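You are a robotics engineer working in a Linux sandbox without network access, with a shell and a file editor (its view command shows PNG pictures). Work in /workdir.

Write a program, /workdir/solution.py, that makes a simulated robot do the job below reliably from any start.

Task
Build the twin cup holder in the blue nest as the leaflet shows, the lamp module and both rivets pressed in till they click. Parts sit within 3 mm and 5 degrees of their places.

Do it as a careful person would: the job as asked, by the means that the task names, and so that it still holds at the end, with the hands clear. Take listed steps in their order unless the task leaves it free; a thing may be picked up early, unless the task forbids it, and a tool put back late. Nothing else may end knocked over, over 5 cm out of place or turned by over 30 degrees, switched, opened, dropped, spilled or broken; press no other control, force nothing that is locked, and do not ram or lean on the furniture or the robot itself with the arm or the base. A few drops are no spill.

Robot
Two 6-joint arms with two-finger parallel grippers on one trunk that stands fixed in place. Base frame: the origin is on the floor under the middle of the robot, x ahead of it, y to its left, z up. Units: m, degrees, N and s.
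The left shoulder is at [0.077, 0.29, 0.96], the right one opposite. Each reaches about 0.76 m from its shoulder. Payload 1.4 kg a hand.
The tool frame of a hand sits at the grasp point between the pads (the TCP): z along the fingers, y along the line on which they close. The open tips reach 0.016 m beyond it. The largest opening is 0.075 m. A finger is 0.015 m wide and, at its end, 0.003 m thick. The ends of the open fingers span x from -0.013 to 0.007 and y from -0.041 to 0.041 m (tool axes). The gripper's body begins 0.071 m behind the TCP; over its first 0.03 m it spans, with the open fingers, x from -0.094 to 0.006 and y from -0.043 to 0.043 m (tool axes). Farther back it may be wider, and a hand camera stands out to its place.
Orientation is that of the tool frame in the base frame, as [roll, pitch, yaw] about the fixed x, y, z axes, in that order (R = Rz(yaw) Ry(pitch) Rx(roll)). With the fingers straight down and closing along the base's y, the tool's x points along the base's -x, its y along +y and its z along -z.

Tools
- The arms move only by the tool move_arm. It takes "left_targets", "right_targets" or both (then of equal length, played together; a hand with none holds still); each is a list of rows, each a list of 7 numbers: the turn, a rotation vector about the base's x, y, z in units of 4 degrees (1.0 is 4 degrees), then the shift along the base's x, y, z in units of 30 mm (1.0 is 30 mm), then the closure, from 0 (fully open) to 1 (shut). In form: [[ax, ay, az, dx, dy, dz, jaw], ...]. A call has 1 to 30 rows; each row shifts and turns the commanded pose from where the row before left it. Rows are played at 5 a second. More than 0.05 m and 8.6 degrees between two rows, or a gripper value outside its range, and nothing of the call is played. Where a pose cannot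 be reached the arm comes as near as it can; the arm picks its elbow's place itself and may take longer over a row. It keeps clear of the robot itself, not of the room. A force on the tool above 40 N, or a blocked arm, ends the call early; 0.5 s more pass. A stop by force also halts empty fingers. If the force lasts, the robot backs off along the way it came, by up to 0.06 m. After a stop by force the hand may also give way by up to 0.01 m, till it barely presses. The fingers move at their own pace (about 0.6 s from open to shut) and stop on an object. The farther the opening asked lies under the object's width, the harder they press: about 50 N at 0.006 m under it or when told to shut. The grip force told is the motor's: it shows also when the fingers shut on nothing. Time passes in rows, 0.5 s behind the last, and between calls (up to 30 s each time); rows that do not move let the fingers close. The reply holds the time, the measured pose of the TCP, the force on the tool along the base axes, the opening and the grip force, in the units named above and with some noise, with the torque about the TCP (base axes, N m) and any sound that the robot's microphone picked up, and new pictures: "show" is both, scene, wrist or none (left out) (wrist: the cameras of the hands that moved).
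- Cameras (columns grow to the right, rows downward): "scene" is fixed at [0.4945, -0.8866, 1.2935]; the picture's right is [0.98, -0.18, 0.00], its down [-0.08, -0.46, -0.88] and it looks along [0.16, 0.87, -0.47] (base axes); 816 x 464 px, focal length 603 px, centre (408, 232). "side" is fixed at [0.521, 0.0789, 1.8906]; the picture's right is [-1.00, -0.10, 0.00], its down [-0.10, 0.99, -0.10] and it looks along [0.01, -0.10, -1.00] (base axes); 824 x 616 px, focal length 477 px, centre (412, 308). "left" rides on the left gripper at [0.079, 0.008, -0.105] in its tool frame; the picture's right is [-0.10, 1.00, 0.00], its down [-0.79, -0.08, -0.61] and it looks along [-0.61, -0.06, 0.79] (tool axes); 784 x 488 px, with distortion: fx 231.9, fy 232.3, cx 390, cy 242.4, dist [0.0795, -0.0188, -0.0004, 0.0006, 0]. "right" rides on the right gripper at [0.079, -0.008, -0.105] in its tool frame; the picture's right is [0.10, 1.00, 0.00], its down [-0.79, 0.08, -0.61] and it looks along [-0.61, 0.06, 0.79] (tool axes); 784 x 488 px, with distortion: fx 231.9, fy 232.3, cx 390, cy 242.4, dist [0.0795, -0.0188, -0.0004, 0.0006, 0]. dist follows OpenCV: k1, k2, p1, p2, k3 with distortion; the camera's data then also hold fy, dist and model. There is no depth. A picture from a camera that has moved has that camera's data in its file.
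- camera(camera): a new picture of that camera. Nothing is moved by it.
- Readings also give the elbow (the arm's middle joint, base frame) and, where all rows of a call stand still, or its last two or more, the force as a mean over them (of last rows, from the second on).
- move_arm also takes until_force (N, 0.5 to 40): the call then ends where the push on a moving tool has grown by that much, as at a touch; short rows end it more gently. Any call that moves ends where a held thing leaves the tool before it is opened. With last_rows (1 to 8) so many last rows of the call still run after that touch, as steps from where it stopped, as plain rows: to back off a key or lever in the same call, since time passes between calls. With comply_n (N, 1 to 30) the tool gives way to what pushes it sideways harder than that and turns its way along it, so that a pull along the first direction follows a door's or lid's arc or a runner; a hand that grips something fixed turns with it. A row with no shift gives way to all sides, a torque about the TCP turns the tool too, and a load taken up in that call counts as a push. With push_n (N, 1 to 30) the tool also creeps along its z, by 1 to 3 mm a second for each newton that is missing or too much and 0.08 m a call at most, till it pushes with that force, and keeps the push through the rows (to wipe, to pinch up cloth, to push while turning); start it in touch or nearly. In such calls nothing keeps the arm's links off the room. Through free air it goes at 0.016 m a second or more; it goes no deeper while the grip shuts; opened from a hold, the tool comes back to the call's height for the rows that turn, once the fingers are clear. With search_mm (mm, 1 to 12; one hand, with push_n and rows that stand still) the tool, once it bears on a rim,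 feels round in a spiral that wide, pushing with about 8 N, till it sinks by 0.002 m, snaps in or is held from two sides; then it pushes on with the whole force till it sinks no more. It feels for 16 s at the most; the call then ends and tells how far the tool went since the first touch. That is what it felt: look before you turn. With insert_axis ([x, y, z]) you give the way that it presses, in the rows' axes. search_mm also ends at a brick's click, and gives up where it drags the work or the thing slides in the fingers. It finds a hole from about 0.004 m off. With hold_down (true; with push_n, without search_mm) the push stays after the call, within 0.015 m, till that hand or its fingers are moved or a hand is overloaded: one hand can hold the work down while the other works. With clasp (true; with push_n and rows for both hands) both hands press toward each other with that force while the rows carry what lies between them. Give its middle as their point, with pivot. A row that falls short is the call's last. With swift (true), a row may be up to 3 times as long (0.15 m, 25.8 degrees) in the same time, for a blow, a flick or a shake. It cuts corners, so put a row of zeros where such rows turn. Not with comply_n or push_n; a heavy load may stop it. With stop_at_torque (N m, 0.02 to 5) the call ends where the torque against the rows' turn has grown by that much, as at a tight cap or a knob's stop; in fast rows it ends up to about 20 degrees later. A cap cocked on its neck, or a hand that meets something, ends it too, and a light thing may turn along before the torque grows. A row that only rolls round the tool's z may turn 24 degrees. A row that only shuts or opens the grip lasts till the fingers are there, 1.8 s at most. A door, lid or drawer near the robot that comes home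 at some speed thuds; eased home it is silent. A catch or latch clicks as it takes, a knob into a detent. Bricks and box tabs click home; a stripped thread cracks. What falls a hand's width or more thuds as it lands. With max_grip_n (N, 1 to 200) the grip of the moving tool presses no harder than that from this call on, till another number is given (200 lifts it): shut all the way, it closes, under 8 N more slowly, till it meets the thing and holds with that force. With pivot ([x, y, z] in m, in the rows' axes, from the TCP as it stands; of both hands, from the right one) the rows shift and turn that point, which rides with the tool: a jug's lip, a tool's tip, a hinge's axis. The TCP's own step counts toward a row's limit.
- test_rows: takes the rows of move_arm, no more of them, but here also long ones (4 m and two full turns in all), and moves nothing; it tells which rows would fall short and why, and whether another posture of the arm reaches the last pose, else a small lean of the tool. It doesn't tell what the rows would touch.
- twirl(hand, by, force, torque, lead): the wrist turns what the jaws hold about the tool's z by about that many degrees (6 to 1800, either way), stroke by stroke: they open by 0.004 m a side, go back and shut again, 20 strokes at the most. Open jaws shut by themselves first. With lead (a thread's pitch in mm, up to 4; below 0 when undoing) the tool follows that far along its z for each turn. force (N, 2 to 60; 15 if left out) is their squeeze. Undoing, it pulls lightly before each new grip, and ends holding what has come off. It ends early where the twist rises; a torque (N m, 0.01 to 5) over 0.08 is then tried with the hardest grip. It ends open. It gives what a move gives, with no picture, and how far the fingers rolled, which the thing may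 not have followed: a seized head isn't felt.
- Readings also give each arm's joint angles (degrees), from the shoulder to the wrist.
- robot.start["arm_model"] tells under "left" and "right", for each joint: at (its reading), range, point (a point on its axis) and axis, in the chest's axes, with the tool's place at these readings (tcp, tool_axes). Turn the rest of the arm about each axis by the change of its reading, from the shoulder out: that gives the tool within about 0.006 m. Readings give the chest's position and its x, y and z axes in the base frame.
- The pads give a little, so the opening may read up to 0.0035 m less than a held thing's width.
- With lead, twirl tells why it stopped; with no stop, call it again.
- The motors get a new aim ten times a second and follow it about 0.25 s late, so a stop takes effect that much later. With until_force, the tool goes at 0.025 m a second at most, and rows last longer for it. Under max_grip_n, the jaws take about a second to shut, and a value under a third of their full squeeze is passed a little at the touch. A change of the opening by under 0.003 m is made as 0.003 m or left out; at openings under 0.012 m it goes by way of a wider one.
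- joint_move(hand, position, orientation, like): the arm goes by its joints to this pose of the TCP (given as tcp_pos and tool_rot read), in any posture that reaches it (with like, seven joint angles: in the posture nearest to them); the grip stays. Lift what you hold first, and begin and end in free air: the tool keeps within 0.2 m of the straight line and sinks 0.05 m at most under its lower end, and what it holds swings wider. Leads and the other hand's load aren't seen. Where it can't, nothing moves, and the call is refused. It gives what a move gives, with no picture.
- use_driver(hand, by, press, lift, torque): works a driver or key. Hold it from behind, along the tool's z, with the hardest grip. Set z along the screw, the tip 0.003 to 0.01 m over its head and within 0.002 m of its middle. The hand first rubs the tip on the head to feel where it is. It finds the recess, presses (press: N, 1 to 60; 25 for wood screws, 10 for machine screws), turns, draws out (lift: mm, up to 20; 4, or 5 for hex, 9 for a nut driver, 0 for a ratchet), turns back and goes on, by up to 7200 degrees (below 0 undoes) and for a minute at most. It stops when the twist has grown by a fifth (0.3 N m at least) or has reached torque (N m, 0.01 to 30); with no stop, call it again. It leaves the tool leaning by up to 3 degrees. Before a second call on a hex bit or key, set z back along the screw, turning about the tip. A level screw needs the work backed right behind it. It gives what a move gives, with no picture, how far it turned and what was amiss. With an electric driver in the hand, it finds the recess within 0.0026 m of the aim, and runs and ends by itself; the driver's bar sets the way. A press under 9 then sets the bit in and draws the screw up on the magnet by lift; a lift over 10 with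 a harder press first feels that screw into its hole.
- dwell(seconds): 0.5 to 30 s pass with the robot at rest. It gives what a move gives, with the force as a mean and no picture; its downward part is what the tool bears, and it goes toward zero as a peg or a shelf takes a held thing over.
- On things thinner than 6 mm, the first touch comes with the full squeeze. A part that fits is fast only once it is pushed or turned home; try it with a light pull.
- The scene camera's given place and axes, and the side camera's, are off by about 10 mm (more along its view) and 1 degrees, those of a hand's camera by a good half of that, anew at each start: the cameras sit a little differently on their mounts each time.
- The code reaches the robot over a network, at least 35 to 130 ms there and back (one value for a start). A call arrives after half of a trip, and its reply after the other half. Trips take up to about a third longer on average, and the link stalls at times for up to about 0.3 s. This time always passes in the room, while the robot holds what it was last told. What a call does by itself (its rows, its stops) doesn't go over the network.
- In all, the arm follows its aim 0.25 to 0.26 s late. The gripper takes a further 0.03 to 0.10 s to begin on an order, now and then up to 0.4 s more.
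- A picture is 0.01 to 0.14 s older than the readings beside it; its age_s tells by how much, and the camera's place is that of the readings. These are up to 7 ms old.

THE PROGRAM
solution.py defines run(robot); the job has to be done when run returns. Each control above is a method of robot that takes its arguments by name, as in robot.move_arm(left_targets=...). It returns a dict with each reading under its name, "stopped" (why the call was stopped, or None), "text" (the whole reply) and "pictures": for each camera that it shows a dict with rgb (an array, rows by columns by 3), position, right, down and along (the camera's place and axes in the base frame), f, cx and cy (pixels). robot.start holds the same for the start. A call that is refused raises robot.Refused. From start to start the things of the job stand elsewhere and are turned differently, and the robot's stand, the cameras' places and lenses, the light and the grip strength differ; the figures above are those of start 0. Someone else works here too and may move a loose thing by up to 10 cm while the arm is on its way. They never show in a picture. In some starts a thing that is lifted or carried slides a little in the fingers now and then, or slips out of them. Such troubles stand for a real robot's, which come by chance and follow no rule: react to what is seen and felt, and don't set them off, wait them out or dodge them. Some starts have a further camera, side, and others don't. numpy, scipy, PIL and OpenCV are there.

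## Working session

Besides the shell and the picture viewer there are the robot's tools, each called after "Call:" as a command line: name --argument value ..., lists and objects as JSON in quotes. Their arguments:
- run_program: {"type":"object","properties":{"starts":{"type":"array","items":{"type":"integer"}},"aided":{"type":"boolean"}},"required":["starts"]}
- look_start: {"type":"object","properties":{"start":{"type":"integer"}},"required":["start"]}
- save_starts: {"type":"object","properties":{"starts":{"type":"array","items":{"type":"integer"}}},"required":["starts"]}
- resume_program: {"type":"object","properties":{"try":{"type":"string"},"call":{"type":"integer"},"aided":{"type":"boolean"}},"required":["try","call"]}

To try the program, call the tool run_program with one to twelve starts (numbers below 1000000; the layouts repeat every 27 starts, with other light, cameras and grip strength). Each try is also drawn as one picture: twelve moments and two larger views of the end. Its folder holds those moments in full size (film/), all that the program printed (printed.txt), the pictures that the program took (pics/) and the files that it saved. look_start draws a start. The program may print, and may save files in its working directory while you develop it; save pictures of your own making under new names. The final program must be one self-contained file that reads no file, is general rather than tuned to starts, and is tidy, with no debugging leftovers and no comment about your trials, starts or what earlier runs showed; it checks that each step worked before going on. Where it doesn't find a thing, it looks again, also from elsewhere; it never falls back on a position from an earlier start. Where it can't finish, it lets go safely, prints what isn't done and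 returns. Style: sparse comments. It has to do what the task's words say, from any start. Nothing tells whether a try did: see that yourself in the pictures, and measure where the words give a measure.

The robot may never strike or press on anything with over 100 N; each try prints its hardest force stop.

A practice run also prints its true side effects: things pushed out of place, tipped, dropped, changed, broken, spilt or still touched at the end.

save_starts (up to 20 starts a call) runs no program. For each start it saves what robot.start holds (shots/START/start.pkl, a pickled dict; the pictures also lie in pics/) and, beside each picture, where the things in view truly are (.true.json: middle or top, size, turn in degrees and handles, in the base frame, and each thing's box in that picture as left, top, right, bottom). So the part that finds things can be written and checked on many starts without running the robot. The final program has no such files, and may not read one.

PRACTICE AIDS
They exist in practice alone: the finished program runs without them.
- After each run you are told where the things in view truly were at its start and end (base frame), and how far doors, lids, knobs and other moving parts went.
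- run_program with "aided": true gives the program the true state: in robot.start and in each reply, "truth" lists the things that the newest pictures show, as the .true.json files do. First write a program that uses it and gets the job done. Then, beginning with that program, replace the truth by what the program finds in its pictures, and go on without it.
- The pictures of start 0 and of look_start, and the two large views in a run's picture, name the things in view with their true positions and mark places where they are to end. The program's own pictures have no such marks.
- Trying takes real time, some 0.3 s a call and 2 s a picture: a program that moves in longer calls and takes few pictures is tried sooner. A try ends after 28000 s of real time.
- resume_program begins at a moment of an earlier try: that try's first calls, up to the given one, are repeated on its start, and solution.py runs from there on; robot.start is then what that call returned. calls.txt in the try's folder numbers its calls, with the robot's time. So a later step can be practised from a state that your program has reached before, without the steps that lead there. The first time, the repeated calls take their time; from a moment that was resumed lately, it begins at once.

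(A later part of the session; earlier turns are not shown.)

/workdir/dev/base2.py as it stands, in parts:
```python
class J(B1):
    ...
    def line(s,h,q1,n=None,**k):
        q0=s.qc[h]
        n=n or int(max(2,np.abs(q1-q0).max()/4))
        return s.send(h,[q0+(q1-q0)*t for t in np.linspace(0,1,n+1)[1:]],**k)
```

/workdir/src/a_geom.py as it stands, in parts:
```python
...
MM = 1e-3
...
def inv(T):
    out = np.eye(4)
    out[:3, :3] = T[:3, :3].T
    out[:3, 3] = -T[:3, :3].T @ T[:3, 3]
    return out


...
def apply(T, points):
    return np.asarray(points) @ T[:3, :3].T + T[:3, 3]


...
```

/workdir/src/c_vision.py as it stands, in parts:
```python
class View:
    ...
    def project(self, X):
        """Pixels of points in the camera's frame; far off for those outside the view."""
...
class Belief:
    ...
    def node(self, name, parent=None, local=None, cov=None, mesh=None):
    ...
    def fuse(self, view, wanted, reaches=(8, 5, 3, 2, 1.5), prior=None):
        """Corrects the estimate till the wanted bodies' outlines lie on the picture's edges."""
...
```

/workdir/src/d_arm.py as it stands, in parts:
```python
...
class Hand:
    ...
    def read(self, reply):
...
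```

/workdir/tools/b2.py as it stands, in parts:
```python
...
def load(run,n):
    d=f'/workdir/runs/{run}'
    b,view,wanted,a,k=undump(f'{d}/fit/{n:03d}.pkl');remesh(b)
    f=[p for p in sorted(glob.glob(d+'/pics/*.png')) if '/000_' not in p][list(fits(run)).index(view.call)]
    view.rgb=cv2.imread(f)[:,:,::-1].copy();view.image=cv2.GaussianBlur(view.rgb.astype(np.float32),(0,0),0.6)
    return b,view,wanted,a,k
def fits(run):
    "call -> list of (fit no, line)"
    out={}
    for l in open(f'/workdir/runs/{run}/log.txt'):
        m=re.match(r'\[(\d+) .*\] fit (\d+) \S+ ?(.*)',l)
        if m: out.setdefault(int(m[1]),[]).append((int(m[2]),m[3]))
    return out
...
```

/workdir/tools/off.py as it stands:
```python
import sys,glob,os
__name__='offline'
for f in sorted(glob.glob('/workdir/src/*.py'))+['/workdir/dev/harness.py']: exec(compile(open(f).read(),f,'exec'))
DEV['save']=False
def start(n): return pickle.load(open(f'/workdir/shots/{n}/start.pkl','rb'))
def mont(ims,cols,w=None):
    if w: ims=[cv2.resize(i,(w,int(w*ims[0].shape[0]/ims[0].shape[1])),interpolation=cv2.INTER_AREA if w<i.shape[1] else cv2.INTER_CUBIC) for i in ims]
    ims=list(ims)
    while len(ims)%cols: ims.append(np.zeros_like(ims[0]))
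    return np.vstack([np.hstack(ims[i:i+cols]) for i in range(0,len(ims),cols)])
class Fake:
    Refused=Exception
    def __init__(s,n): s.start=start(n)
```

```bash
cd /workdir && cat src/a_geom.py src/b_models.py dev/harness.py dev/t4.py
```

```text
"""Builds the twin cup holder: parts are found by fitting their shapes to the hand cameras' pictures."""
import cv2
import numpy as np
from scipy.spatial import ConvexHull
from scipy.spatial.transform import Rotation

MM = 1e-3
DEG = np.pi / 180


def pose(p=(0, 0, 0), turn=(0, 0, 0)):
    """4x4 pose from a place and a rotation vector in radians."""
    T = np.eye(4)
    T[:3, :3] = Rotation.from_rotvec(turn).as_matrix()
    T[:3, 3] = p
    return T


def place(x=0.0, y=0.0, z=0.0, yaw=0.0):
    """Upright pose from millimetres and degrees."""
    return pose(np.array([x, y, z]) * MM, (0, 0, yaw * DEG))


def inv(T):
    out = np.eye(4)
    out[:3, :3] = T[:3, :3].T
    out[:3, 3] = -T[:3, :3].T @ T[:3, 3]
    return out


def raised(T, height):
    return place(z=height) @ T


def apply(T, points):
    return np.asarray(points) @ T[:3, :3].T + T[:3, 3]


def turn_of(R):
    return Rotation.from_matrix(R[:3, :3]).as_rotvec()


def twist(T):
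    return np.r_[T[:3, 3], turn_of(T)]


def yaw_of(T):
    return np.arctan2(T[1, 0], T[0, 0]) / DEG


def lean_of(T):
    return np.arccos(np.clip(T[2, 2], -1, 1)) / DEG


def adjoint(T):
    R = T[:3, :3]
    return np.block([[R, np.cross(T[:3, 3], R.T).T], [np.zeros((3, 3)), R]])


def norm(v):
    return np.linalg.norm(v, axis=-1)


def unit(v):
    return v / np.maximum(norm(v), 1e-12)[..., None]


def spread(shift, turn):
    """Covariance of a pose from standard deviations in millimetres and degrees."""
    return np.diag(np.r_[np.broadcast_to(shift, 3) * MM, np.broadcast_to(turn, 3) * DEG] ** 2)


class Mesh:
    """Coloured triangles of a part, entered in millimetres."""

    def __init__(self):
        self.V, self.F, self.colour, self.at = np.zeros((0, 3)), [], [], np.eye(4)

    def add(self, points, faces, colour):
        self.F += [[i + len(self.V) for i in f] for f in faces]
        self.colour += [colour] * len(faces)
        self.V = np.vstack([self.V, apply(self.at, np.asarray(points, float) * MM)])

    def hull(self, points, colour):
        points = np.asarray(points, float)
        hull = ConvexHull(points)
        a, b, c = points[hull.simplices].transpose(1, 0, 2)
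        flipped = (np.cross(b - a, c - a) * hull.equations[:, :3]).sum(1) < 0
        self.add(points, [f[::-1] if k else f for f, k in zip(hull.simplices, flipped)], colour)

    def block(self, levels, colour):
        """Convex solid through rectangles (x0, x1, y0, y1, z)."""
        self.hull([(x, y, z) for x0, x1, y0, y1, z in levels for x in (x0, x1) for y in (y0, y1)], colour)

    def box(self, x0, x1, y0, y1, z0, z1, colour):
        self.block([(x0, x1, y0, y1, z0), (x0, x1, y0, y1, z1)], colour)

    def loft(self, rings, colour, closed=True):
        """Skin over counter-clockwise rings, listed up the outside and down the inside."""
        m, n = len(rings), len(rings[0])
        faces = []
        for k in range(m):
            for i in range(n if closed else n - 1):
                a, b, c, d = k * n + i, k * n + (i + 1) % n, (k + 1) % m * n + (i + 1) % n, (k + 1) % m * n + i
                faces += [(a, b, c), (a, c, d)]
        if not closed:
            for k in range(1, m - 1):
                faces += [(0, k * n, k * n + n), (n - 1, k * n + 2 * n - 1, k * n + n - 1)]
        self.add(np.vstack(rings), faces, colour)

    def lathe(self, profile, colour, x=0.0, y=0.0, n=20, arc=None):
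        a = np.arange(n) * 2 * np.pi / n if arc is None else np.linspace(arc[0], arc[1], n) * DEG
        self.loft([np.c_[x + r * np.cos(a), y + r * np.sin(a), np.full(n, z)] for r, z in profile],
                  colour, arc is None)

    def done(self):
        """Finds the face normals, and the edges with the normals on either side."""
        F, colour = np.array(self.F), np.array(self.colour, float)
        a, b, c = self.V[F].transpose(1, 0, 2)
        N = np.cross(b - a, c - a)
        keep = norm(N) > 1e-11
        self.F, self.colour, self.N = F[keep], colour[keep], unit(N[keep])
        sides = {}
        for k, f in enumerate(self.F):
            for i in range(3):
                sides.setdefault((min(f[i - 1], f[i]), max(f[i - 1], f[i])), []).append(k)
        edges = np.array([(*e, *ks) for e, ks in sides.items() if len(ks) == 2])
        bend = (self.N[edges[:, 2]] * self.N[edges[:, 3]]).sum(1)
        self.edges, self.sharp = edges[bend < 0.9999], bend[bend < 0.9999] < 0.88
        return self


class Node:
    """A frame that rides on its parent and may have a shape."""

    def __init__(self, name, parent=None, local=None, mesh=None):
        self.name, self.parent, self.mesh = name, parent, mesh
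        self.local = np.eye(4) if local is None else local

    @property
    def T(self):
        return self.local if self.parent is None else self.parent.T @ self.local

    def lineage(self):
        return [self] + ([] if self.parent is None else self.parent.lineage())

    def pose_in(self, other):
        return inv(other.T) @ self.T

    def hang_on(self, parent):
        self.local = self.T if parent is None else self.pose_in(parent)
        self.parent = parent


# Shapes in millimetres: x points away from the robot, y along the holder, z up from the face a part rests on.
TABLE_Z = 0.74
TRAY_TOP, TRAY_FRONT, TRAY_BACK, TRAY_SIDE = 22, -252, 64, 130
NEST_X, NEST_Y, NEST_TOP, RECESS_R, RECESS_Z = 62, 125, 18, 43.1, 8
WELL_Y, WELL_R, WALL_R, FLOOR_Z, RIM_Z = 56, 39.1, 42.65, 4, 57.8
POCKET_R, POCKET_Z, POCKET_ANGLES = 48.4, 24, (90, 210, 330)
BOSS_X, POST_Z, PLATE_THICK = 38, 68, 8

WOOD, WALL, TRAY, BLUE = (185, 150, 112), (100, 90, 80), (118, 124, 113), (45, 85, 160)
BLACK, GREY, WHITE, RUBBER = (40, 40, 41), (148, 143, 141), (222, 215, 210), (94, 91, 90)
ORANGE, GREEN, STEEL, BEIGE = (175, 68, 34), (64, 134, 76), (64, 60, 56), (200, 180, 140)


def rounded(x0, x1, y0, y1, r):
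    a = np.linspace(0, 90, 5) * DEG
    corners = ((x1 - r, y1 - r), (x0 + r, y1 - r), (x0 + r, y0 + r), (x1 - r, y0 + r))
    return [(x + r * np.cos(b), y + r * np.sin(b)) for k, (x, y) in enumerate(corners) for b in a + k * np.pi / 2]


def twin_slab(half_x, half_y, corner, levels, hole, colour):
    """Slab with a hole of the given (radius, z) profile at each well."""
    a = np.linspace(0, 90, 7) * DEG
    side = [(half_x, y) for y in np.linspace(0, half_y - corner, 8)[:-1]]
    side += list(zip(half_x - corner + corner * np.cos(a), half_y - corner + corner * np.sin(a)))
    edge = np.array([(x, 0) for x in np.linspace(-half_x, half_x, 12)[1:-1]] + side
                    + [(x, half_y) for x in np.linspace(half_x - corner, corner - half_x, 8)[1:-1]]
                    + [(-x, y) for x, y in side[::-1]])
    b = np.arctan2(-WELL_Y, edge[0, 0]) + np.arange(len(edge)) * 2 * np.pi / len(edge)
    mesh = Mesh()
    for yaw in (0, 180):
        mesh.at = place(yaw=yaw)
        mesh.loft([np.c_[edge, np.full(len(b), z)] for z in levels]
                  + [np.c_[r * np.cos(b), WELL_Y + r * np.sin(b), np.full(len(b), z)] for r, z in hole], colour)
    return mesh


def tray_mesh():
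    mesh = Mesh()
    mesh.hull([(x, y, z) for x, y in rounded(TRAY_FRONT, TRAY_BACK, -TRAY_SIDE, TRAY_SIDE, 6)
               for z in (-TRAY_TOP, 0)], TRAY)
    for y in (-42, -6):
        mesh.box(-179, -89, y - 2.5, y + 2.5, 0, 7, TRAY)
    return mesh.done()


def nest_mesh():
    hole = [(RECESS_R + 1.5, NEST_TOP), (RECESS_R, NEST_TOP - 1.5), (RECESS_R, RECESS_Z), (0, RECESS_Z), (0, 2)]
    return twin_slab(NEST_X, NEST_Y, 0.01, (2, NEST_TOP), hole, BLUE).done()


def housing_mesh():
    mesh = Mesh()
    for yaw in (0, 180):
        for angle in POCKET_ANGLES:
            mesh.at = place(yaw=yaw) @ place(y=WELL_Y, yaw=angle)
            mesh.lathe([(WALL_R, 30), (WALL_R, RIM_Z), (WELL_R, RIM_Z), (WELL_R, 30)], BLACK, n=11, arc=(9.5, 110.5))
            mesh.box(54.1, 56.9, -13.4, 13.4, POCKET_Z - 2, RIM_Z, BLACK)
            mesh.box(WELL_R + 1, 56.9, -13.4, 13.4, POCKET_Z - 2, POCKET_Z, BLACK)
            for s in (-1, 1):
                mesh.box(WELL_R - 0.5, 56.9, s * 10.6, s * 13.4, POCKET_Z - 2, RIM_Z, BLACK)
        mesh.at = place(yaw=yaw)
        mesh.lathe([(0, 0), (WALL_R, 0), (WALL_R, 30), (WELL_R, 30), (WELL_R, FLOOR_Z), (0, FLOOR_Z)],
                   BLACK, y=WELL_Y, n=36)
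        mesh.box(9.35, 47, -13.9, 13.9, 40, RIM_Z, BLACK)
        mesh.box(-9.35, 9.35, 5.33, 13.9, 40, RIM_Z, BLACK)
        mesh.lathe([(6.85, RIM_Z), (6.85, POST_Z), (3.2, POST_Z), (3.2, RIM_Z)], BLACK, x=BOSS_X, n=14)
        for x in (-43, 43):
            mesh.lathe([(0, 30), (4.9, 30), (4.9, POST_Z), (0, POST_Z)], BLACK, x=x, y=97.1, n=12)
            mesh.hull([(x * t + s * np.sign(x), WELL_Y + 41.1 * t - s, z) for t in (0.7, 0.95) for s in (-1.1, 1.1)
                       for z in (30, 55.6)], BLACK)
        mesh.lathe([(0, POST_Z), (2.4, POST_Z), (2.4, 71.5), (1.2, 73), (0, 73)], BLACK, x=-43, y=97.1, n=10)
    mesh.box(-9.35, 9.35, -5.33, 5.33, 40, 45, BLACK)
    return mesh.done()


def mat_mesh(squash=1.0):
    mesh = Mesh()
    mesh.at = np.diag([1, squash, 1, 1])
    mesh.lathe([(0, 0), (37.5, 0), (37.5, 4.1), (0, 4.1)], RUBBER, n=48)
    mesh.box(20.3, 24.7, -7.5, 7.5, 4.1, 23.4, RUBBER)
    return mesh.done()


def finger_mesh():
    mesh = Mesh()
    mesh.block([(-3.5, 3.5, -8.4, 8.4, 0), (-5, 5, -10, 10, 1.6), (-5, 5, -10, 10, 42.5), (-3.5, 3.5, -8.4, 8.4, 44.1)],
               GREY)
    nose = ((5, 10.3), (17.2, 16.2), (17.2, 21.1), (9.3, 31.9), (5, 31.9))
    mesh.hull([(-x, y, z) for y in (-5.5, 5.5) for x, z in nose], ORANGE)
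    return mesh.done()


def lamp_mesh():
    mesh = Mesh()
    mesh.box(-13.85, 13.85, -8.8, 8.8, 0, 9.4, GREEN)
    mesh.block([(-7.5, 7.5, -3.5, 3.5, -12), (-8.8, 8.8, -4.8, 4.8, -10.5), (-8.8, 8.8, -4.8, 4.8, 0)], BEIGE)
    return mesh.done()


def ring_mesh():
    mesh = Mesh()
    mesh.lathe([(42.65, 0), (42.65, 8.8), (39, 8.8), (39, 0)], WHITE, n=48)
    return mesh.done()


def plate_mesh():
    hole = [(40.6, PLATE_THICK), (39.5, PLATE_THICK - 1.1), (39.5, 0)]
    mesh = twin_slab(61, 119, 20.4, (0, PLATE_THICK), hole, WHITE)
    for x in (-BOSS_X, BOSS_X):
        mesh.lathe([(0, PLATE_THICK), (4.6, PLATE_THICK), (4.6, PLATE_THICK + 0.05), (0, PLATE_THICK + 0.05)],
                   STEEL, x=x, n=14)
    return mesh.done()


def rivet_mesh():
    mesh = Mesh()
    mesh.lathe([(0, -18), (1.8, -18), (3, -16), (3, 0), (6.9, 0), (8, 1.1), (8, 9.1), (6.9, 10.2), (0, 10.2)], BLACK)
    return mesh.done()


def jaw_mesh(side):
    """One finger of a gripper in tool axes, its pad at y = 0."""
    sections = ((-60, -66, 3.5, 26.4), (-48.7, -56.8, 3.16, 23.2), (-33.7, -43, 2.29, 16.95), (-17.7, -29.5, 1.27, 10),
                (-5.7, -23.8, 0.56, 6.38), (4.3, -14.6, 0.05, 4.85), (16, -4.6, 0.1, 2.75))
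    rings = [np.array([(back, inner, z), (6.4, inner, z), (6.4, outer, z), (back, inner + 1, z)])[::side] * [1, side, 1]
             for z, back, inner, outer in sections]
    mesh = Mesh()
    mesh.loft([np.tile(rings[0].mean(0), (4, 1))] + rings + [np.tile(rings[-1].mean(0), (4, 1))], STEEL)
    return mesh.done()


def palm_mesh():
    mesh = Mesh()
    mesh.box(-94, 9, -66, 66, -190, -50, STEEL)
    return mesh.done()


# ---- development harness
import json, os, pickle, time, io
np.set_printoptions(precision=2, suppress=True, linewidth=170)
DEV = dict(n=0, calls=0, t=0.0, robot=None, log=open('log.txt', 'w') if __name__ != 'offline' else None, save=True)
MESH = dict(tray=tray_mesh, nest=nest_mesh, housing=housing_mesh, mat=mat_mesh, finger=finger_mesh, lamp=lamp_mesh,
            ring=ring_mesh, plate=plate_mesh, rivet=rivet_mesh, palm=palm_mesh)
def say(*a):
    s = f"[{DEV['calls']} {DEV['t']:.0f}s] " + ' '.join(str(x) for x in a)
    if DEV['log']: DEV['log'].write(s + '\n'); DEV['log'].flush()
    else: print(s)
def tw(T): return twist(T) * np.r_[[1000] * 3, [1 / DEG] * 3]
class Pk(pickle.Pickler):
    def persistent_id(s, o):
        if isinstance(o, type) and globals().get(o.__name__) is o and o.__module__ == __name__: return ('c', o.__name__)
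        if isinstance(o, Mesh): return ('m', None)
        if o is DEV['robot'] and o is not None: return ('r', None)
class Upk(pickle.Unpickler):
    def persistent_load(s, p): return globals()[p[1]] if p[0] == 'c' else DEV['robot'] if p[0] == 'r' else 'mesh'
def dump(o, f):
    with open(f, 'wb') as h: Pk(h).dump(o)
def remesh(belief):
    made, k = {}, 0
    for b in belief.bodies:
        if b.name == 'jaw': b.mesh = jaw_mesh(1 - 2 * (k % 2)); k += 1
        else: b.mesh = made.setdefault(b.name, None) or made.__setitem__(b.name, MESH[b.name]()) or made[b.name]
def undump(f): return Upk(open(f, 'rb')).load()
class Proxy:
    def __init__(s, r): s.r, s.start, s.Refused = r, r.start, r.Refused
    def __getattr__(s, name):
        def f(**k):
            o = getattr(s.r, name)(**k); DEV['calls'] += 1; DEV['t'] = o.get('time', DEV['t'])
            if 'truth' in o:
                DEV['truth'] = o['truth']
                if o['truth']: open('truth.txt', 'a').write(json.dumps([DEV['calls'], o['truth']]) + '\n')
            if o.get('stopped'): say('STOPPED', o['stopped'])
            extra = [l for l in o.get('text', '').split('\n') if not l.startswith(('left_', 'right_', 'time', 'chest', 'left joints', 'right joints', 'stops so far')) and name != 'camera']
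            if extra: say('TEXT', extra)
            DEV['last'] = o
            return o
        return f
def overlay(view, o, k=2):
    im = (255 * (view.rgb[:340, :, ::-1] / 255.) ** .6).astype(np.uint8)
    im = cv2.resize(im, None, fx=k, fy=k, interpolation=cv2.INTER_CUBIC)
    ok = (o.quality > 0.2) & (np.abs(o.residual()) < 1)
    for (u, v), q in zip(o.pixels(), ok):
        cv2.circle(im, (int((u + .5) * k * 16 - 8), int((v + .5) * k * 16 - 8)), 11, (0, 255, 0) if q else (0, 0, 255), -1, cv2.LINE_AA, 4)
    return im
_fuse = Belief.fuse
def fuse(s, view, wanted, *a, **k):
    t = time.process_time(); DEV['n'] += 1; n = DEV['n']
    before = {b: b.pose_in(view.node) for b in wanted}
    if DEV['save']:
        os.makedirs('fit', exist_ok=True)
        image, rgb = view.image, view.rgb; view.image = view.rgb = None; view.call = DEV['calls']
        dump((s, view, wanted, a, k), f'fit/{n:03d}.pkl'); view.image, view.rgb = image, rgb
    o = _fuse(s, view, wanted, *a, **k)
    say('fit', n, '%.1fs' % (time.process_time() - t), ' '.join('%s:%d/%.2f/%.1f' % (b.name, *o.agreement(b), norm(tw(inv(before[b]) @ b.pose_in(view.node))[:3])) for b in wanted if o.agreement(b)[0] > 3))
    if DEV['save']: cv2.imwrite(f'fit/{n:03d}.jpg', overlay(view, o), [1, 88])
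    return o
Belief.fuse = fuse
def truth(name): return [(t['centre'], t['yaw'] + 90, t['tilt']) for t in DEV.get('truth', []) if name in t['name']]
def checkpoint(job, tag):
    os.makedirs('ck', exist_ok=True); dump(job, f"ck/{DEV['calls']:03d}_{tag}.pkl"); say('CHECKPOINT', tag)
def resume(path):
    job = undump(path); remesh(job.belief); DEV['calls'] = int(os.path.basename(path).split('_')[0]); return job
def begin(robot):
    DEV['robot'] = Proxy(robot); DEV['truth'] = robot.start.get('truth', []); return DEV['robot']
def terr(b):
    c = apply(b.T, (b.mesh.V.min(0) + b.mesh.V.max(0)) / 2)
    ts = [t for t in DEV.get('truth') or [] if b.name in t['name']]
    if not ts: return np.full(4, np.nan)
    t = min(ts, key=lambda t: norm(np.array(t['centre']) - c))
    return np.r_[(np.array(t['centre']) - c) / MM, t['tilt']]
def err(part, parent):
    a, b = terr(part), terr(parent)
    return np.r_[a[:3] - b[:3], a[3]].round(1)
def run(robot):
    r=begin(robot)
    if FROM: 
        c = resume(FROM)
        for hand in c.hands: hand.read(robot.start)
    else:
        c=Job(r);c.survey();checkpoint(c,'survey')
    try:
        if c.home is None:
            c.draw_nest();checkpoint(c,'drawn')
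        for k,s in list(enumerate(c.steps()))[len(c.fitted):UPTO]:
            c.install(*s);checkpoint(c,f'{k}{s[1]}')
        if UPTO>15:
            c.return_nest()
            for h in c.hands: c.park(h)
            c.play()
    except (GiveUp,Lost,Blocked) as e:
        say('GIVEUP',repr(e));print('GIVEUP',repr(e), len(c.fitted));checkpoint(c,'lost')
```

```bash
cd /workdir && cat tools/b2.py tools/l.sh tools/sm.py; ls runs | tail -25; grep -n "left the tool" runs/02*/log.txt | cut -c1-200
```

```text
exec(open('/workdir/tools/off.py').read())
import re
def load(run,n):
    d=f'/workdir/runs/{run}'
    b,view,wanted,a,k=undump(f'{d}/fit/{n:03d}.pkl');remesh(b)
    f=[p for p in sorted(glob.glob(d+'/pics/*.png')) if '/000_' not in p][list(fits(run)).index(view.call)]
    view.rgb=cv2.imread(f)[:,:,::-1].copy();view.image=cv2.GaussianBlur(view.rgb.astype(np.float32),(0,0),0.6)
    return b,view,wanted,a,k
def fits(run):
    "call -> list of (fit no, line)"
    out={}
    for l in open(f'/workdir/runs/{run}/log.txt'):
        m=re.match(r'\[(\d+) .*\] fit (\d+) \S+ ?(.*)',l)
        if m: out.setdefault(int(m[1]),[]).append((int(m[2]),m[3]))
    return out
def zoom(view,b,body,half=40,k=6,o=None):
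    c=view.project(apply(inv(view.node.T)@body.T,body.mesh.V));x,y=((c.min(0)+c.max(0))/2).astype(int)
    im=(255*(view.rgb[:,:,::-1]/255.)**.6).astype(np.uint8)
    im=cv2.resize(cv2.getRectSubPix(im,(2*half+1,2*half+1),(float(x),float(y))),None,fx=k,fy=k,interpolation=cv2.INTER_CUBIC)
    if o is None: o=Outline(view,b.bodies,[body],gap=2);o.match(1.5)
    ok=(o.quality>0.2)&(np.abs(o.residual())<1)
    for (u,v),q in zip(o.pixels(),ok): cv2.circle(im,(int((u-x+half+.5)*k*16-8),int((v-y+half+.5)*k*16-8)),20,(0,255,0) if q else (255,0,0),-1,cv2.LINE_AA,4)
    return im[::-1,::-1].copy()
#!/bin/sh
# l.sh RUN from to [width] [fit]
grep -v "CHECKPOINT\|anchor" /workdir/runs/$1/log.txt | awk -v a=$2 -v b=$3 -v f=$5 '{c=substr($1,2)+0} c>=a&&c<=b&&(f||$3!="fit")' | sed 's/np.float64//g; s/\([0-9]\.[0-9][0-9]\)[0-9]*/\1/g' | tr -s ' ' | cut -c1-${4:-150}
# sm.py 'glob': anomalies per run
import re,glob,sys,numpy as np
for d in sorted(glob.glob('/workdir/runs/'+sys.argv[1])):
    out=[];name='nest';cur=None;tries=0
    for l in open(d+'/log.txt'):
        m=re.match(r'\[(\d+) (\d+)s\] (.*)',l)
        if not m: continue
        c,t=m[1],m[3]
        k=re.match(r'INSTALL (\w+) (\w+)',t)
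        if k: name=k[1]+k[2][0].upper();tries=0;flag=False
        if t.startswith('LOST') or t.startswith('BLOCKED') or t.startswith('GIVEUP') or t.startswith('NOTE'): out.append(f'{c}:{name}:{t[:50]}')
        if t.startswith('STOPPED'): out.append(f'{c}:{name}:STOP('+t[32:62]+')')
        if t.startswith('TEXT') and 'snap' not in t and 'stopped in' not in t: out.append(f'{c}:{name}:'+t[7:70])
        if t.startswith('seen'):
            tries+=1
            if tries>1: out.append(f'{c}:{name}:try{tries}')
        k=re.search(r'place miss.*grip \[(.*?)\](?: ERR \[(.*?)\])?',t)
        if k and not flag:
            g=np.array(k[1].split(),float);e=np.array((k[2] or '0 0 0 0').split(),float)
            if np.hypot(g[0],g[2])>2.5 or abs(g[4])>4 or np.linalg.norm(e[:3])>2.6: out.append(f'{c}:{name}:grip({g[0]:.1f},{g[2]:.1f},{g[4]:.0f}°)err{e}');flag=True
    print(d.split('/')[-1],' '.join(out[:int(sys.argv[2]) if len(sys.argv)>2 else 12]))
021_start3
021_start4
021_start5
021_start6
021_start7
021_start8
021_start9
022_start11
022_start12
022_start13
022_start14
022_start3
022_start4
022_start7
022_start8
023_start15
023_start16
023_start17
023_start18
023_start19
023_start20
023_start21
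023_start22
023_start23
023_start24
runs/023_start16/log.txt:337:[199 495s] STOPPED stopped in row 11 (right hand): the held thing left the tool; the commanded pose is now the measured one
runs/023_start16/log.txt:338:[199 495s] TEXT ['stopped in row 11 (right hand): the held thing left the tool; the commanded pose is now the measured one']
runs/023_start17/log.txt:52:[29 76s] STOPPED stopped in row 8 (left hand): the held thing left the tool; the commanded pose is now the measured one
runs/023_start17/log.txt:53:[29 76s] TEXT ['stopped in row 8 (left hand): the held thing left the tool; the commanded pose is now the measured one']
runs/023_start20/log.txt:338:[186 493s] STOPPED stopped in row 15 (right hand): the held thing left the tool; the commanded pose is now the measured one
runs/023_start20/log.txt:339:[186 493s] TEXT ['stopped in row 15 (right hand): the held thing left the tool; the commanded pose is now the measured one']
runs/023_start21/log.txt:55:[24 72s] STOPPED stopped in row 4 (right hand): the held thing left the tool; the commanded pose is now the measured one
runs/023_start21/log.txt:56:[24 72s] TEXT ['stopped in row 4 (right hand): the held thing left the tool; the commanded pose is now the measured one']
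```

```bash
cd /workdir && python3 tools/sm.py '023*' | cut -c1-220 | head -90
```

```text
023_start15 
023_start16 199:plateR:STOP( hand): the held thing left th) 199:plateR:BLOCKED 204:plateR:grip(0.3,0.4,1°)err[ 241.3 -287.4  -57.2    0. ] 209:plateR:LOST plate 218:plateR:GIVEUP GiveUp('a plate was not found again')
023_start17 29:housingL:STOP(and): the held thing left the ) 29:housingL:BLOCKED 34:housingL:grip(10.2,10.7,0°)err[0.1 0.8 0.7 0. ] 46:matL:grip(0.1,0.7,-0°)err[-3.  -0.3  0.7  1. ] 54:matR:LOST mat 80:fingerL:grip(0.3,0
023_start18 211:rivetR:grip(-0.2,0.1,-1°)err[-1.3 -0.6  2.3  0. ]
023_start19 43:matL:grip(-0.5,1.0,-0°)err[-1.8 -0.6  2.1  1. ] 99:fingerL:grip(-0.3,-0.1,-2°)err[-2.4  1.1  1.3  1. ] 226:rivetR:grip(-0.4,0.6,-1°)err[-3.   0.1  2.   1. ]
023_start20 186:plateR:STOP( hand): the held thing left th) 186:plateR:BLOCKED 191:plateR:grip(-0.0,0.3,0°)err[ 182.3 -180.7  -57.7    0. ] 197:plateR:LOST plate 206:plateR:GIVEUP GiveUp('a plate was not found again')
023_start21 10:nest:STOP(hand): the arm was blocked (ha) 24:nest:STOP(hand): the held thing left the) 77:matL:grip(0.2,-0.7,0°)err[-2.9 -0.1  0.1  0. ] 91:matR:grip(0.3,-0.6,0°)err[ 5.1 -0.3  0.7  0. ] 105:fingerL:grip(-
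023_start22 155:fingerR:try2 161:fingerR:try3 163:fingerR:LOST finger 168:fingerR:LOST finger 173:fingerR:LOST finger 182:fingerR:LOST finger 187:fingerR:LOST finger 193:fingerR:LOST finger 198:fingerR:LOST finger 204:fi
023_start23 41:housingL:try2 238:rivetR:LOST rivet 253:rivetR:grip(-0.2,-0.0,-0°)err[-2.2 -2.1  0.2  0. ] 272:rivetR:STOP(and): the force on the tool pa)
023_start24 198:ringR:try2 233:rivetR:LOST rivet 258:rivetR:STOP(and): the force on the tool pa)
```

```bash
cd /workdir && tools/l.sh 023_start16 193 203 170; echo; tools/l.sh 023_start20 180 189 170; echo;  tools/l.sh 023_start17 24 36 170; grep -n "^199\|^198\|^200" runs/023_start16/calls.txt | cut -c1-300; python3 -c "
exec(open('tools/b2.py').read())
f=fits('023_start23')
for c in f:
    if 234<c<245: print(c,f[c])
"
```

```text
[193 480s] RESULT ring [ 0.42 -0.09 0.44 0.04 0.08 -0.12] 319.26 0.96
[193 480s] INSTALL plate right 7.86 (0, 0, -1.5, 0, 33) 46.0 0.0 0.0
[195 486s] fetch miss 28.14 [ 0.16 1.23 -0.11 -0.43 0.38 0.54]
[196 489s] fetch miss 1.65 [ 0.16 1.03 0.35 -0.67 0.41 0.54]
[197 491s] at part [-1.7 0.4 0.11 -0.05 -0.05 0.04]
[198 492s] gap 32.5
[199 495s] STOPPED stopped in row 11 (right hand): the held thing left the tool; the commanded pose is now the measured one
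[199 495s] TEXT ['stopped in row 11 (right hand): the held thing left the tool; the commanded pose is now the measured one']
[199 495s] BLOCKED

[180 472s] RESULT ring [-0.59 0.71 0.43 0.36 0.44 -0.09] 334.10 0.93
[180 472s] INSTALL plate right 5.37 (0, 0, -1.5, 0, 33) 43.0 0.0 0.0
[182 478s] fetch miss 34.96 [ 0.18 0.94 0.46 -0.53 0.47 0.25]
[183 484s] fetch miss 0.73 [ 0.17 0.96 0.33 -0.41 0.44 0.22]
[184 488s] at part [-1.38 -0.07 -0.82 0.02 -0.12 0.05]
[185 490s] gap 34.3
[186 493s] STOPPED stopped in row 15 (right hand): the held thing left the tool; the commanded pose is now the measured one
[186 493s] TEXT ['stopped in row 15 (right hand): the held thing left the tool; the commanded pose is now the measured one']
[186 493s] BLOCKED

[24 59s] fetch miss 27.55 [ 0.19 0.92 0.71 -0.72 0.64 0.18]
[25 62s] fetch miss 1.43 [ 0.22 1.13 0.17 -0.33 0.72 0.43]
[26 64s] at part [-0.66 0.11 -0.34 -0.04 -0.23 -0.08]
[27 66s] gap 37.0
[29 76s] STOPPED stopped in row 8 (left hand): the held thing left the tool; the commanded pose is now the measured one
[29 76s] TEXT ['stopped in row 8 (left hand): the held thing left the tool; the commanded pose is now the measured one']
[29 76s] BLOCKED
[34 90s] place miss 1.08 [-0.47 -0.59 -0.19 0.31 0.58 -0.08] [ 0.36 0.83 0.14 -0.21 0.76 0.5 ] grip [10.25 -0.86 10.71 -0.06 0.17 0.71] ERR [0.1 0.8 0.7 0. ]
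[35 94s] place miss 0.85 [-0.6 0.18 -0.04 0.34 0.53 0.13] [ 0.27 0.8 0.15 -0.27 0.66 0.46] grip [17.78 -0.14 23.23 -0.32 0.74 0.62] ERR [0.3 1. 0.5 0. ]
[36 97s] plunged [-1.1 -1.36 -2.88 -0.01 0.26 0.21]
198:198 491.9 s move_arm
199:199 494.6 s move_arm
200:200 496.2 s move_arm
235 [(198, 'mat:47/0.74/0.6 ring:125/0.80/0.5 rivet:37/0.90/0.6 finger:15/0.70/0.5 finger:11/0.16/0.6 finger:27/0.57/0.6 housing:53/0.56/0.6 mat:52/0.92/0.7 ring:103/0.94/0.7 finger:20/0.70/0.7 finger:12/0.63/0.7 plate:494/0.87/0.6')]
238 [(199, 'tray:282/0.78/4.3 rivet:34/0.33/3.0')]
241 [(200, 'nest:77/0.56/7.4 tray:54/0.93/9.6 housing:10/0.44/7.4 tray:339/0.73/5.0 ring:5/0.52/6.9 finger:9/0.46/7.1 plate:77/0.97/7.3'), (201, 'rivet:36/0.93/0.6')]
243 [(202, 'tray:284/0.76/4.1 rivet:34/0.92/3.3')]
244 [(203, 'tray:238/0.78/0.3 rivet:31/0.91/0.3')]
```

```bash
cd /workdir && cat tools/off.py; python3 - <<'E'
exec(open('tools/b2.py').read())
b,view,wanted,a,k=load('023_start23',200)
o=b.fuse(view,wanted,*a,**k)
im=(255*(view.rgb/255.)**.7).astype(np.uint8)[::-1,::-1]
cv2.imwrite('v/a.png',cv2.resize(im[:,:,::-1],None,fx=1.8,fy=1.8,interpolation=cv2.INTER_CUBIC))
E
```

```text
import sys,glob,os
__name__='offline'
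for f in sorted(glob.glob('/workdir/src/*.py'))+['/workdir/dev/harness.py']: exec(compile(open(f).read(),f,'exec'))
DEV['save']=False
def start(n): return pickle.load(open(f'/workdir/shots/{n}/start.pkl','rb'))
def mont(ims,cols,w=None):
    if w: ims=[cv2.resize(i,(w,int(w*ims[0].shape[0]/ims[0].shape[1])),interpolation=cv2.INTER_AREA if w<i.shape[1] else cv2.INTER_CUBIC) for i in ims]
    ims=list(ims)
    while len(ims)%cols: ims.append(np.zeros_like(ims[0]))
    return np.vstack([np.hstack(ims[i:i+cols]) for i in range(0,len(ims),cols)])
class Fake:
    Refused=Exception
    def __init__(s,n): s.start=start(n)
[0 0s] fit 1 0.7s nest:77/0.56/7.4 tray:54/0.93/9.6 housing:10/0.44/7.4 tray:339/0.73/5.0 ring:5/0.52/6.9 finger:9/0.46/7.1 plate:77/0.97/7.3
```

View /workdir/v/a.png

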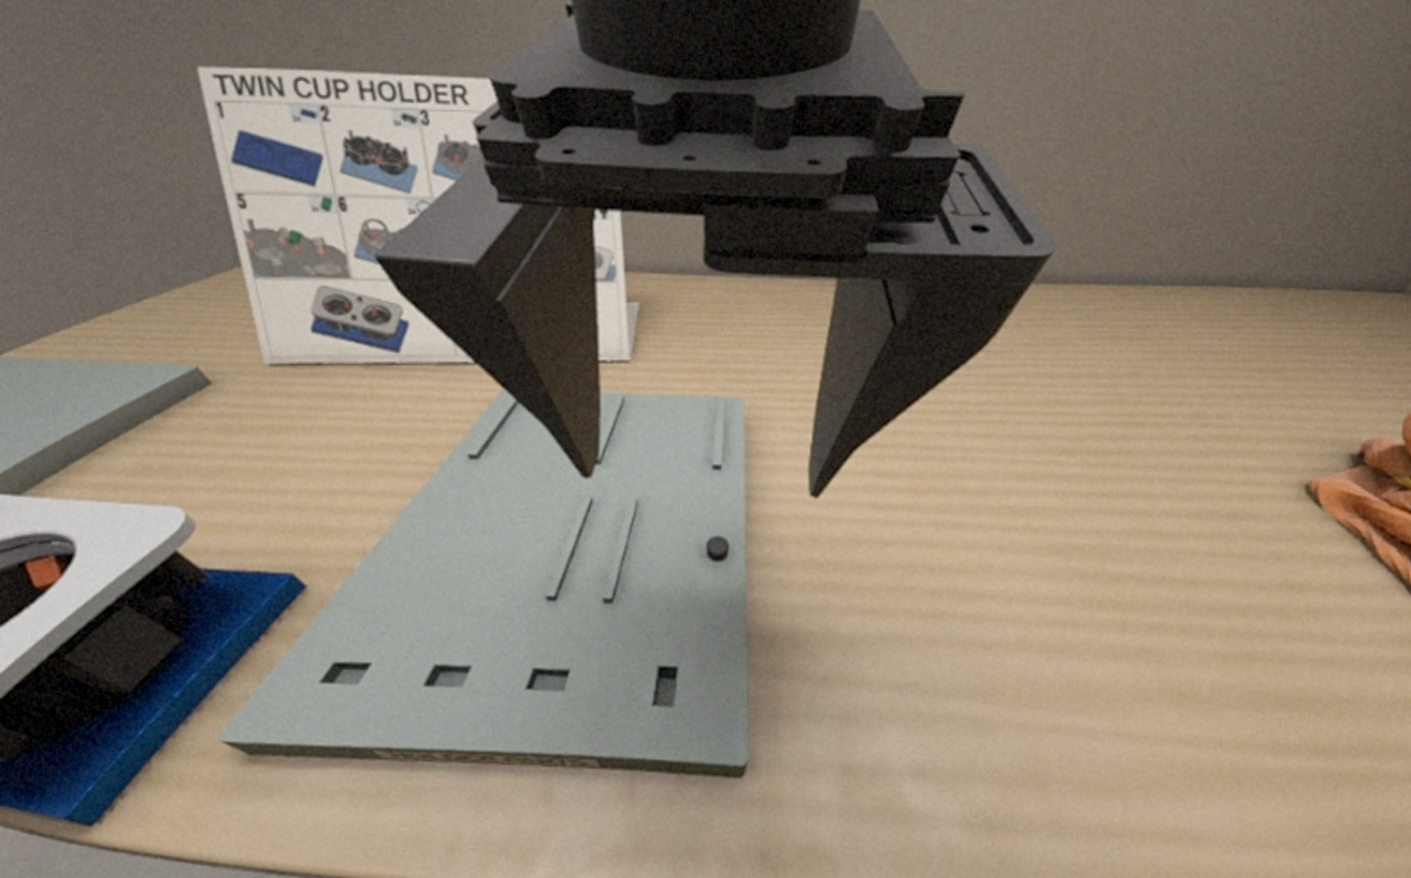

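```bash
cd /workdir && python3 - <<'E'
exec(open('tools/b2.py').read())
ims=[]
for run,n in (('023_start23',200),('023_start23',202)):
  b,view,wanted,a,k=load(run,n)
  o=b.fuse(view,wanted,*a,**k)
  tray=[x for x in b.bodies if x.name=='tray'][1]
  for z in (7,0):
    s=2
    xs=np.arange(80,-265,-1/s);ys=np.arange(140,-140,-1/s)
    P=np.stack([*np.meshgrid(xs,ys,indexing='ij'),np.full((len(xs),len(ys)),z)],-1)*MM
    uv=view.project(apply(inv(view.node.T)@tray.T,P)).astype(np.float32)
    im=cv2.remap((255*(view.rgb/255.)**.7).astype(np.uint8),uv,None,cv2.INTER_CUBIC)
    for x in range(-260,80,20): cv2.line(im,(0,int((80-x)*s)),(12,int((80-x)*s)),(255,0,0));cv2.putText(im,str(x),(14,int((80-x)*s)+4),0,.35,(255,0,0))
    for y in range(-120,140,20): cv2.line(im,(int((140-y)*s),0),(int((140-y)*s),12),(255,0,0));cv2.putText(im,str(y),(int((140-y)*s)-10,24),0,.35,(255,0,0))
    ims.append(im)
cv2.imwrite('v/a.png',mont(ims[:3],3)[:,:,::-1])
E
```

```text
[0 0s] fit 1 0.9s nest:77/0.56/7.4 tray:54/0.93/9.6 housing:10/0.44/7.4 tray:339/0.73/5.0 ring:5/0.52/6.9 finger:9/0.46/7.1 plate:77/0.97/7.3
[0 0s] fit 2 0.3s tray:284/0.76/4.1 rivet:34/0.92/3.3
```

View /workdir/v/a.png

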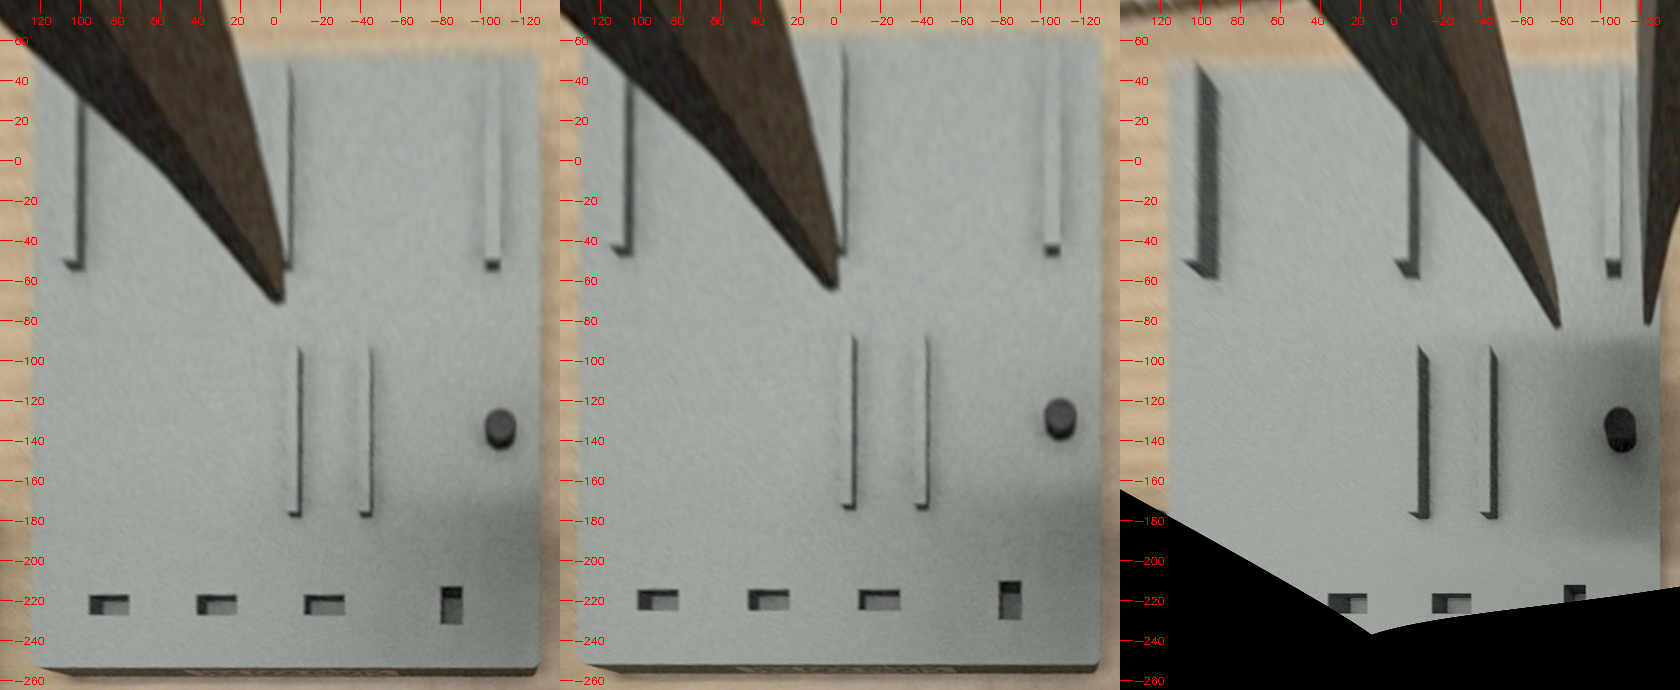

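```bash
cd /workdir && python3 - <<'E'
import re,glob,numpy as np
np.set_printoptions(precision=2,suppress=True,linewidth=170)
R={};S={};P={}
for f in sorted(glob.glob('runs/02[23]*/log.txt')):
    name=None
    for l in open(f):
        m=re.search(r'INSTALL (\w+)',l)
        if m: name=m[1]
        m=re.search(r'RESULT (\w+) \[(.*?)\] (\S+) (\S+)',l)
        if m: R.setdefault(m[1],[]).append(list(map(float,m[2].split()))+[float(m[3]),float(m[4])])
        m=re.search(r'\] seen \[(.*?)\]',l)
        if m: S.setdefault(name,[]).append(list(map(float,m[1].split())))
for n,v in R.items():
    v=np.array(v);print(n,len(v))
    w=np.c_[np.hypot(v[:,0],v[:,1]),v[:,2],np.hypot(v[:,3],v[:,4]),np.abs(v[:,5]),v[:,6],v[:,7]]
    for p in (0,5,50,95,100): print('  ',p,np.percentile(w,p,axis=0))
    s=np.array(S[n]);print('   seen z',np.sort(s[:,2])[[0,len(s)//2]],np.sort(s[:,2])[-7:])
E
```

```text
housing 19
   0 [  0.53   0.08   0.03   0.01 644.48   0.78]
   5 [  0.65   0.09   0.11   0.02 644.51   0.8 ]
   50 [  1.33   0.56   0.38   0.1  755.85   0.86]
   95 [  1.94   0.94   1.04   0.21 866.4    0.89]
   100 [  3.08   0.95   1.84   0.35 878.55   0.9 ]
   seen z [-0.03  0.53] [0.66 0.67 0.76 0.88 1.07 1.85 5.6 ]
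mat 36
   0 [ 0.16 -1.59  0.03  0.06  8.47  0.47]
   5 [ 0.17 -1.38  0.14  0.1  16.2   0.5 ]
   50 [ 0.83 -0.62  0.47  0.34 22.73  0.81]
   95 [ 1.46  0.17  0.96  0.64 44.96  0.91]
   100 [ 1.77  0.51  1.67  0.84 47.45  0.93]
   seen z [-1.19 -0.44] [-0.    0.17  0.36  0.54  0.58  0.68  1.23]
finger 90
   0 [  0.06 -18.08   0.07   0.    39.86   0.18]
   5 [ 0.15 -1.01  0.29  0.04 53.61  0.55]
   50 [ 0.58  0.15  0.6   0.25 66.75  0.79]
   95 [ 2.42  1.46  4.42  0.57 81.95  0.86]
   100 [ 45.36   4.83  15.27   0.79 103.99   0.87]
   seen z [-18.14   0.19] [24.88 28.04 36.25 36.55 36.56 36.74 36.79]
lamp 10
   0 [ 0.05  0.09  0.04  0.07 38.22  0.79]
   5 [ 0.09  0.11  0.16  0.08 41.36  0.8 ]
   50 [ 0.37  0.37  0.76  0.17 58.63  0.83]
   95 [ 0.59  0.93  1.81  0.38 65.86  0.9 ]
   100 [ 0.63  1.19  1.85  0.44 66.46  0.9 ]
   seen z [5.13 5.68] [5.41 5.68 5.68 5.8  6.04 8.37 8.66]
ring 20
   0 [  0.18   0.2    0.09   0.   281.91   0.8 ]
   5 [  0.22   0.25   0.11   0.   284.92   0.81]
   50 [  0.9    0.46   0.32   0.1  306.45   0.86]
   95 [  2.36   0.81   0.75   0.26 348.28   0.94]
   100 [  2.62   0.93   0.87   0.26 348.53   0.96]
   seen z [0.19 0.66] [0.91 0.92 0.92 1.08 1.48 6.32 6.56]
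plate 10
   0 [  0.16 -10.34   0.02   0.01 328.4    0.18]
   5 [  0.23  -6.21   0.03   0.01 433.91   0.18]
   50 [  0.83   0.39   0.11   0.13 775.96   0.9 ]
   95 [  2.02   0.93   1.74   0.8  843.35   0.94]
   100 [  2.53   0.94   1.93   1.2  851.22   0.95]
   seen z [-9.55  1.04] [0.52 0.63 1.04 1.91 2.69 3.04 3.18]
rivet 16
   0 [ 0.46 -2.41  0.08  0.03 26.93  0.78]
   5 [ 0.5  -2.07  0.14  0.04 27.19  0.8 ]
   50 [ 1.43 -0.99  0.43  0.16 34.28  0.9 ]
   95 [ 2.09 -0.21  0.77  0.41 44.94  0.92]
   100 [ 2.2   0.02  0.84  0.41 45.58  0.93]
   seen z [0.11 1.04] [1.09 1.12 1.22 1.31 1.32 1.48 1.88]
```

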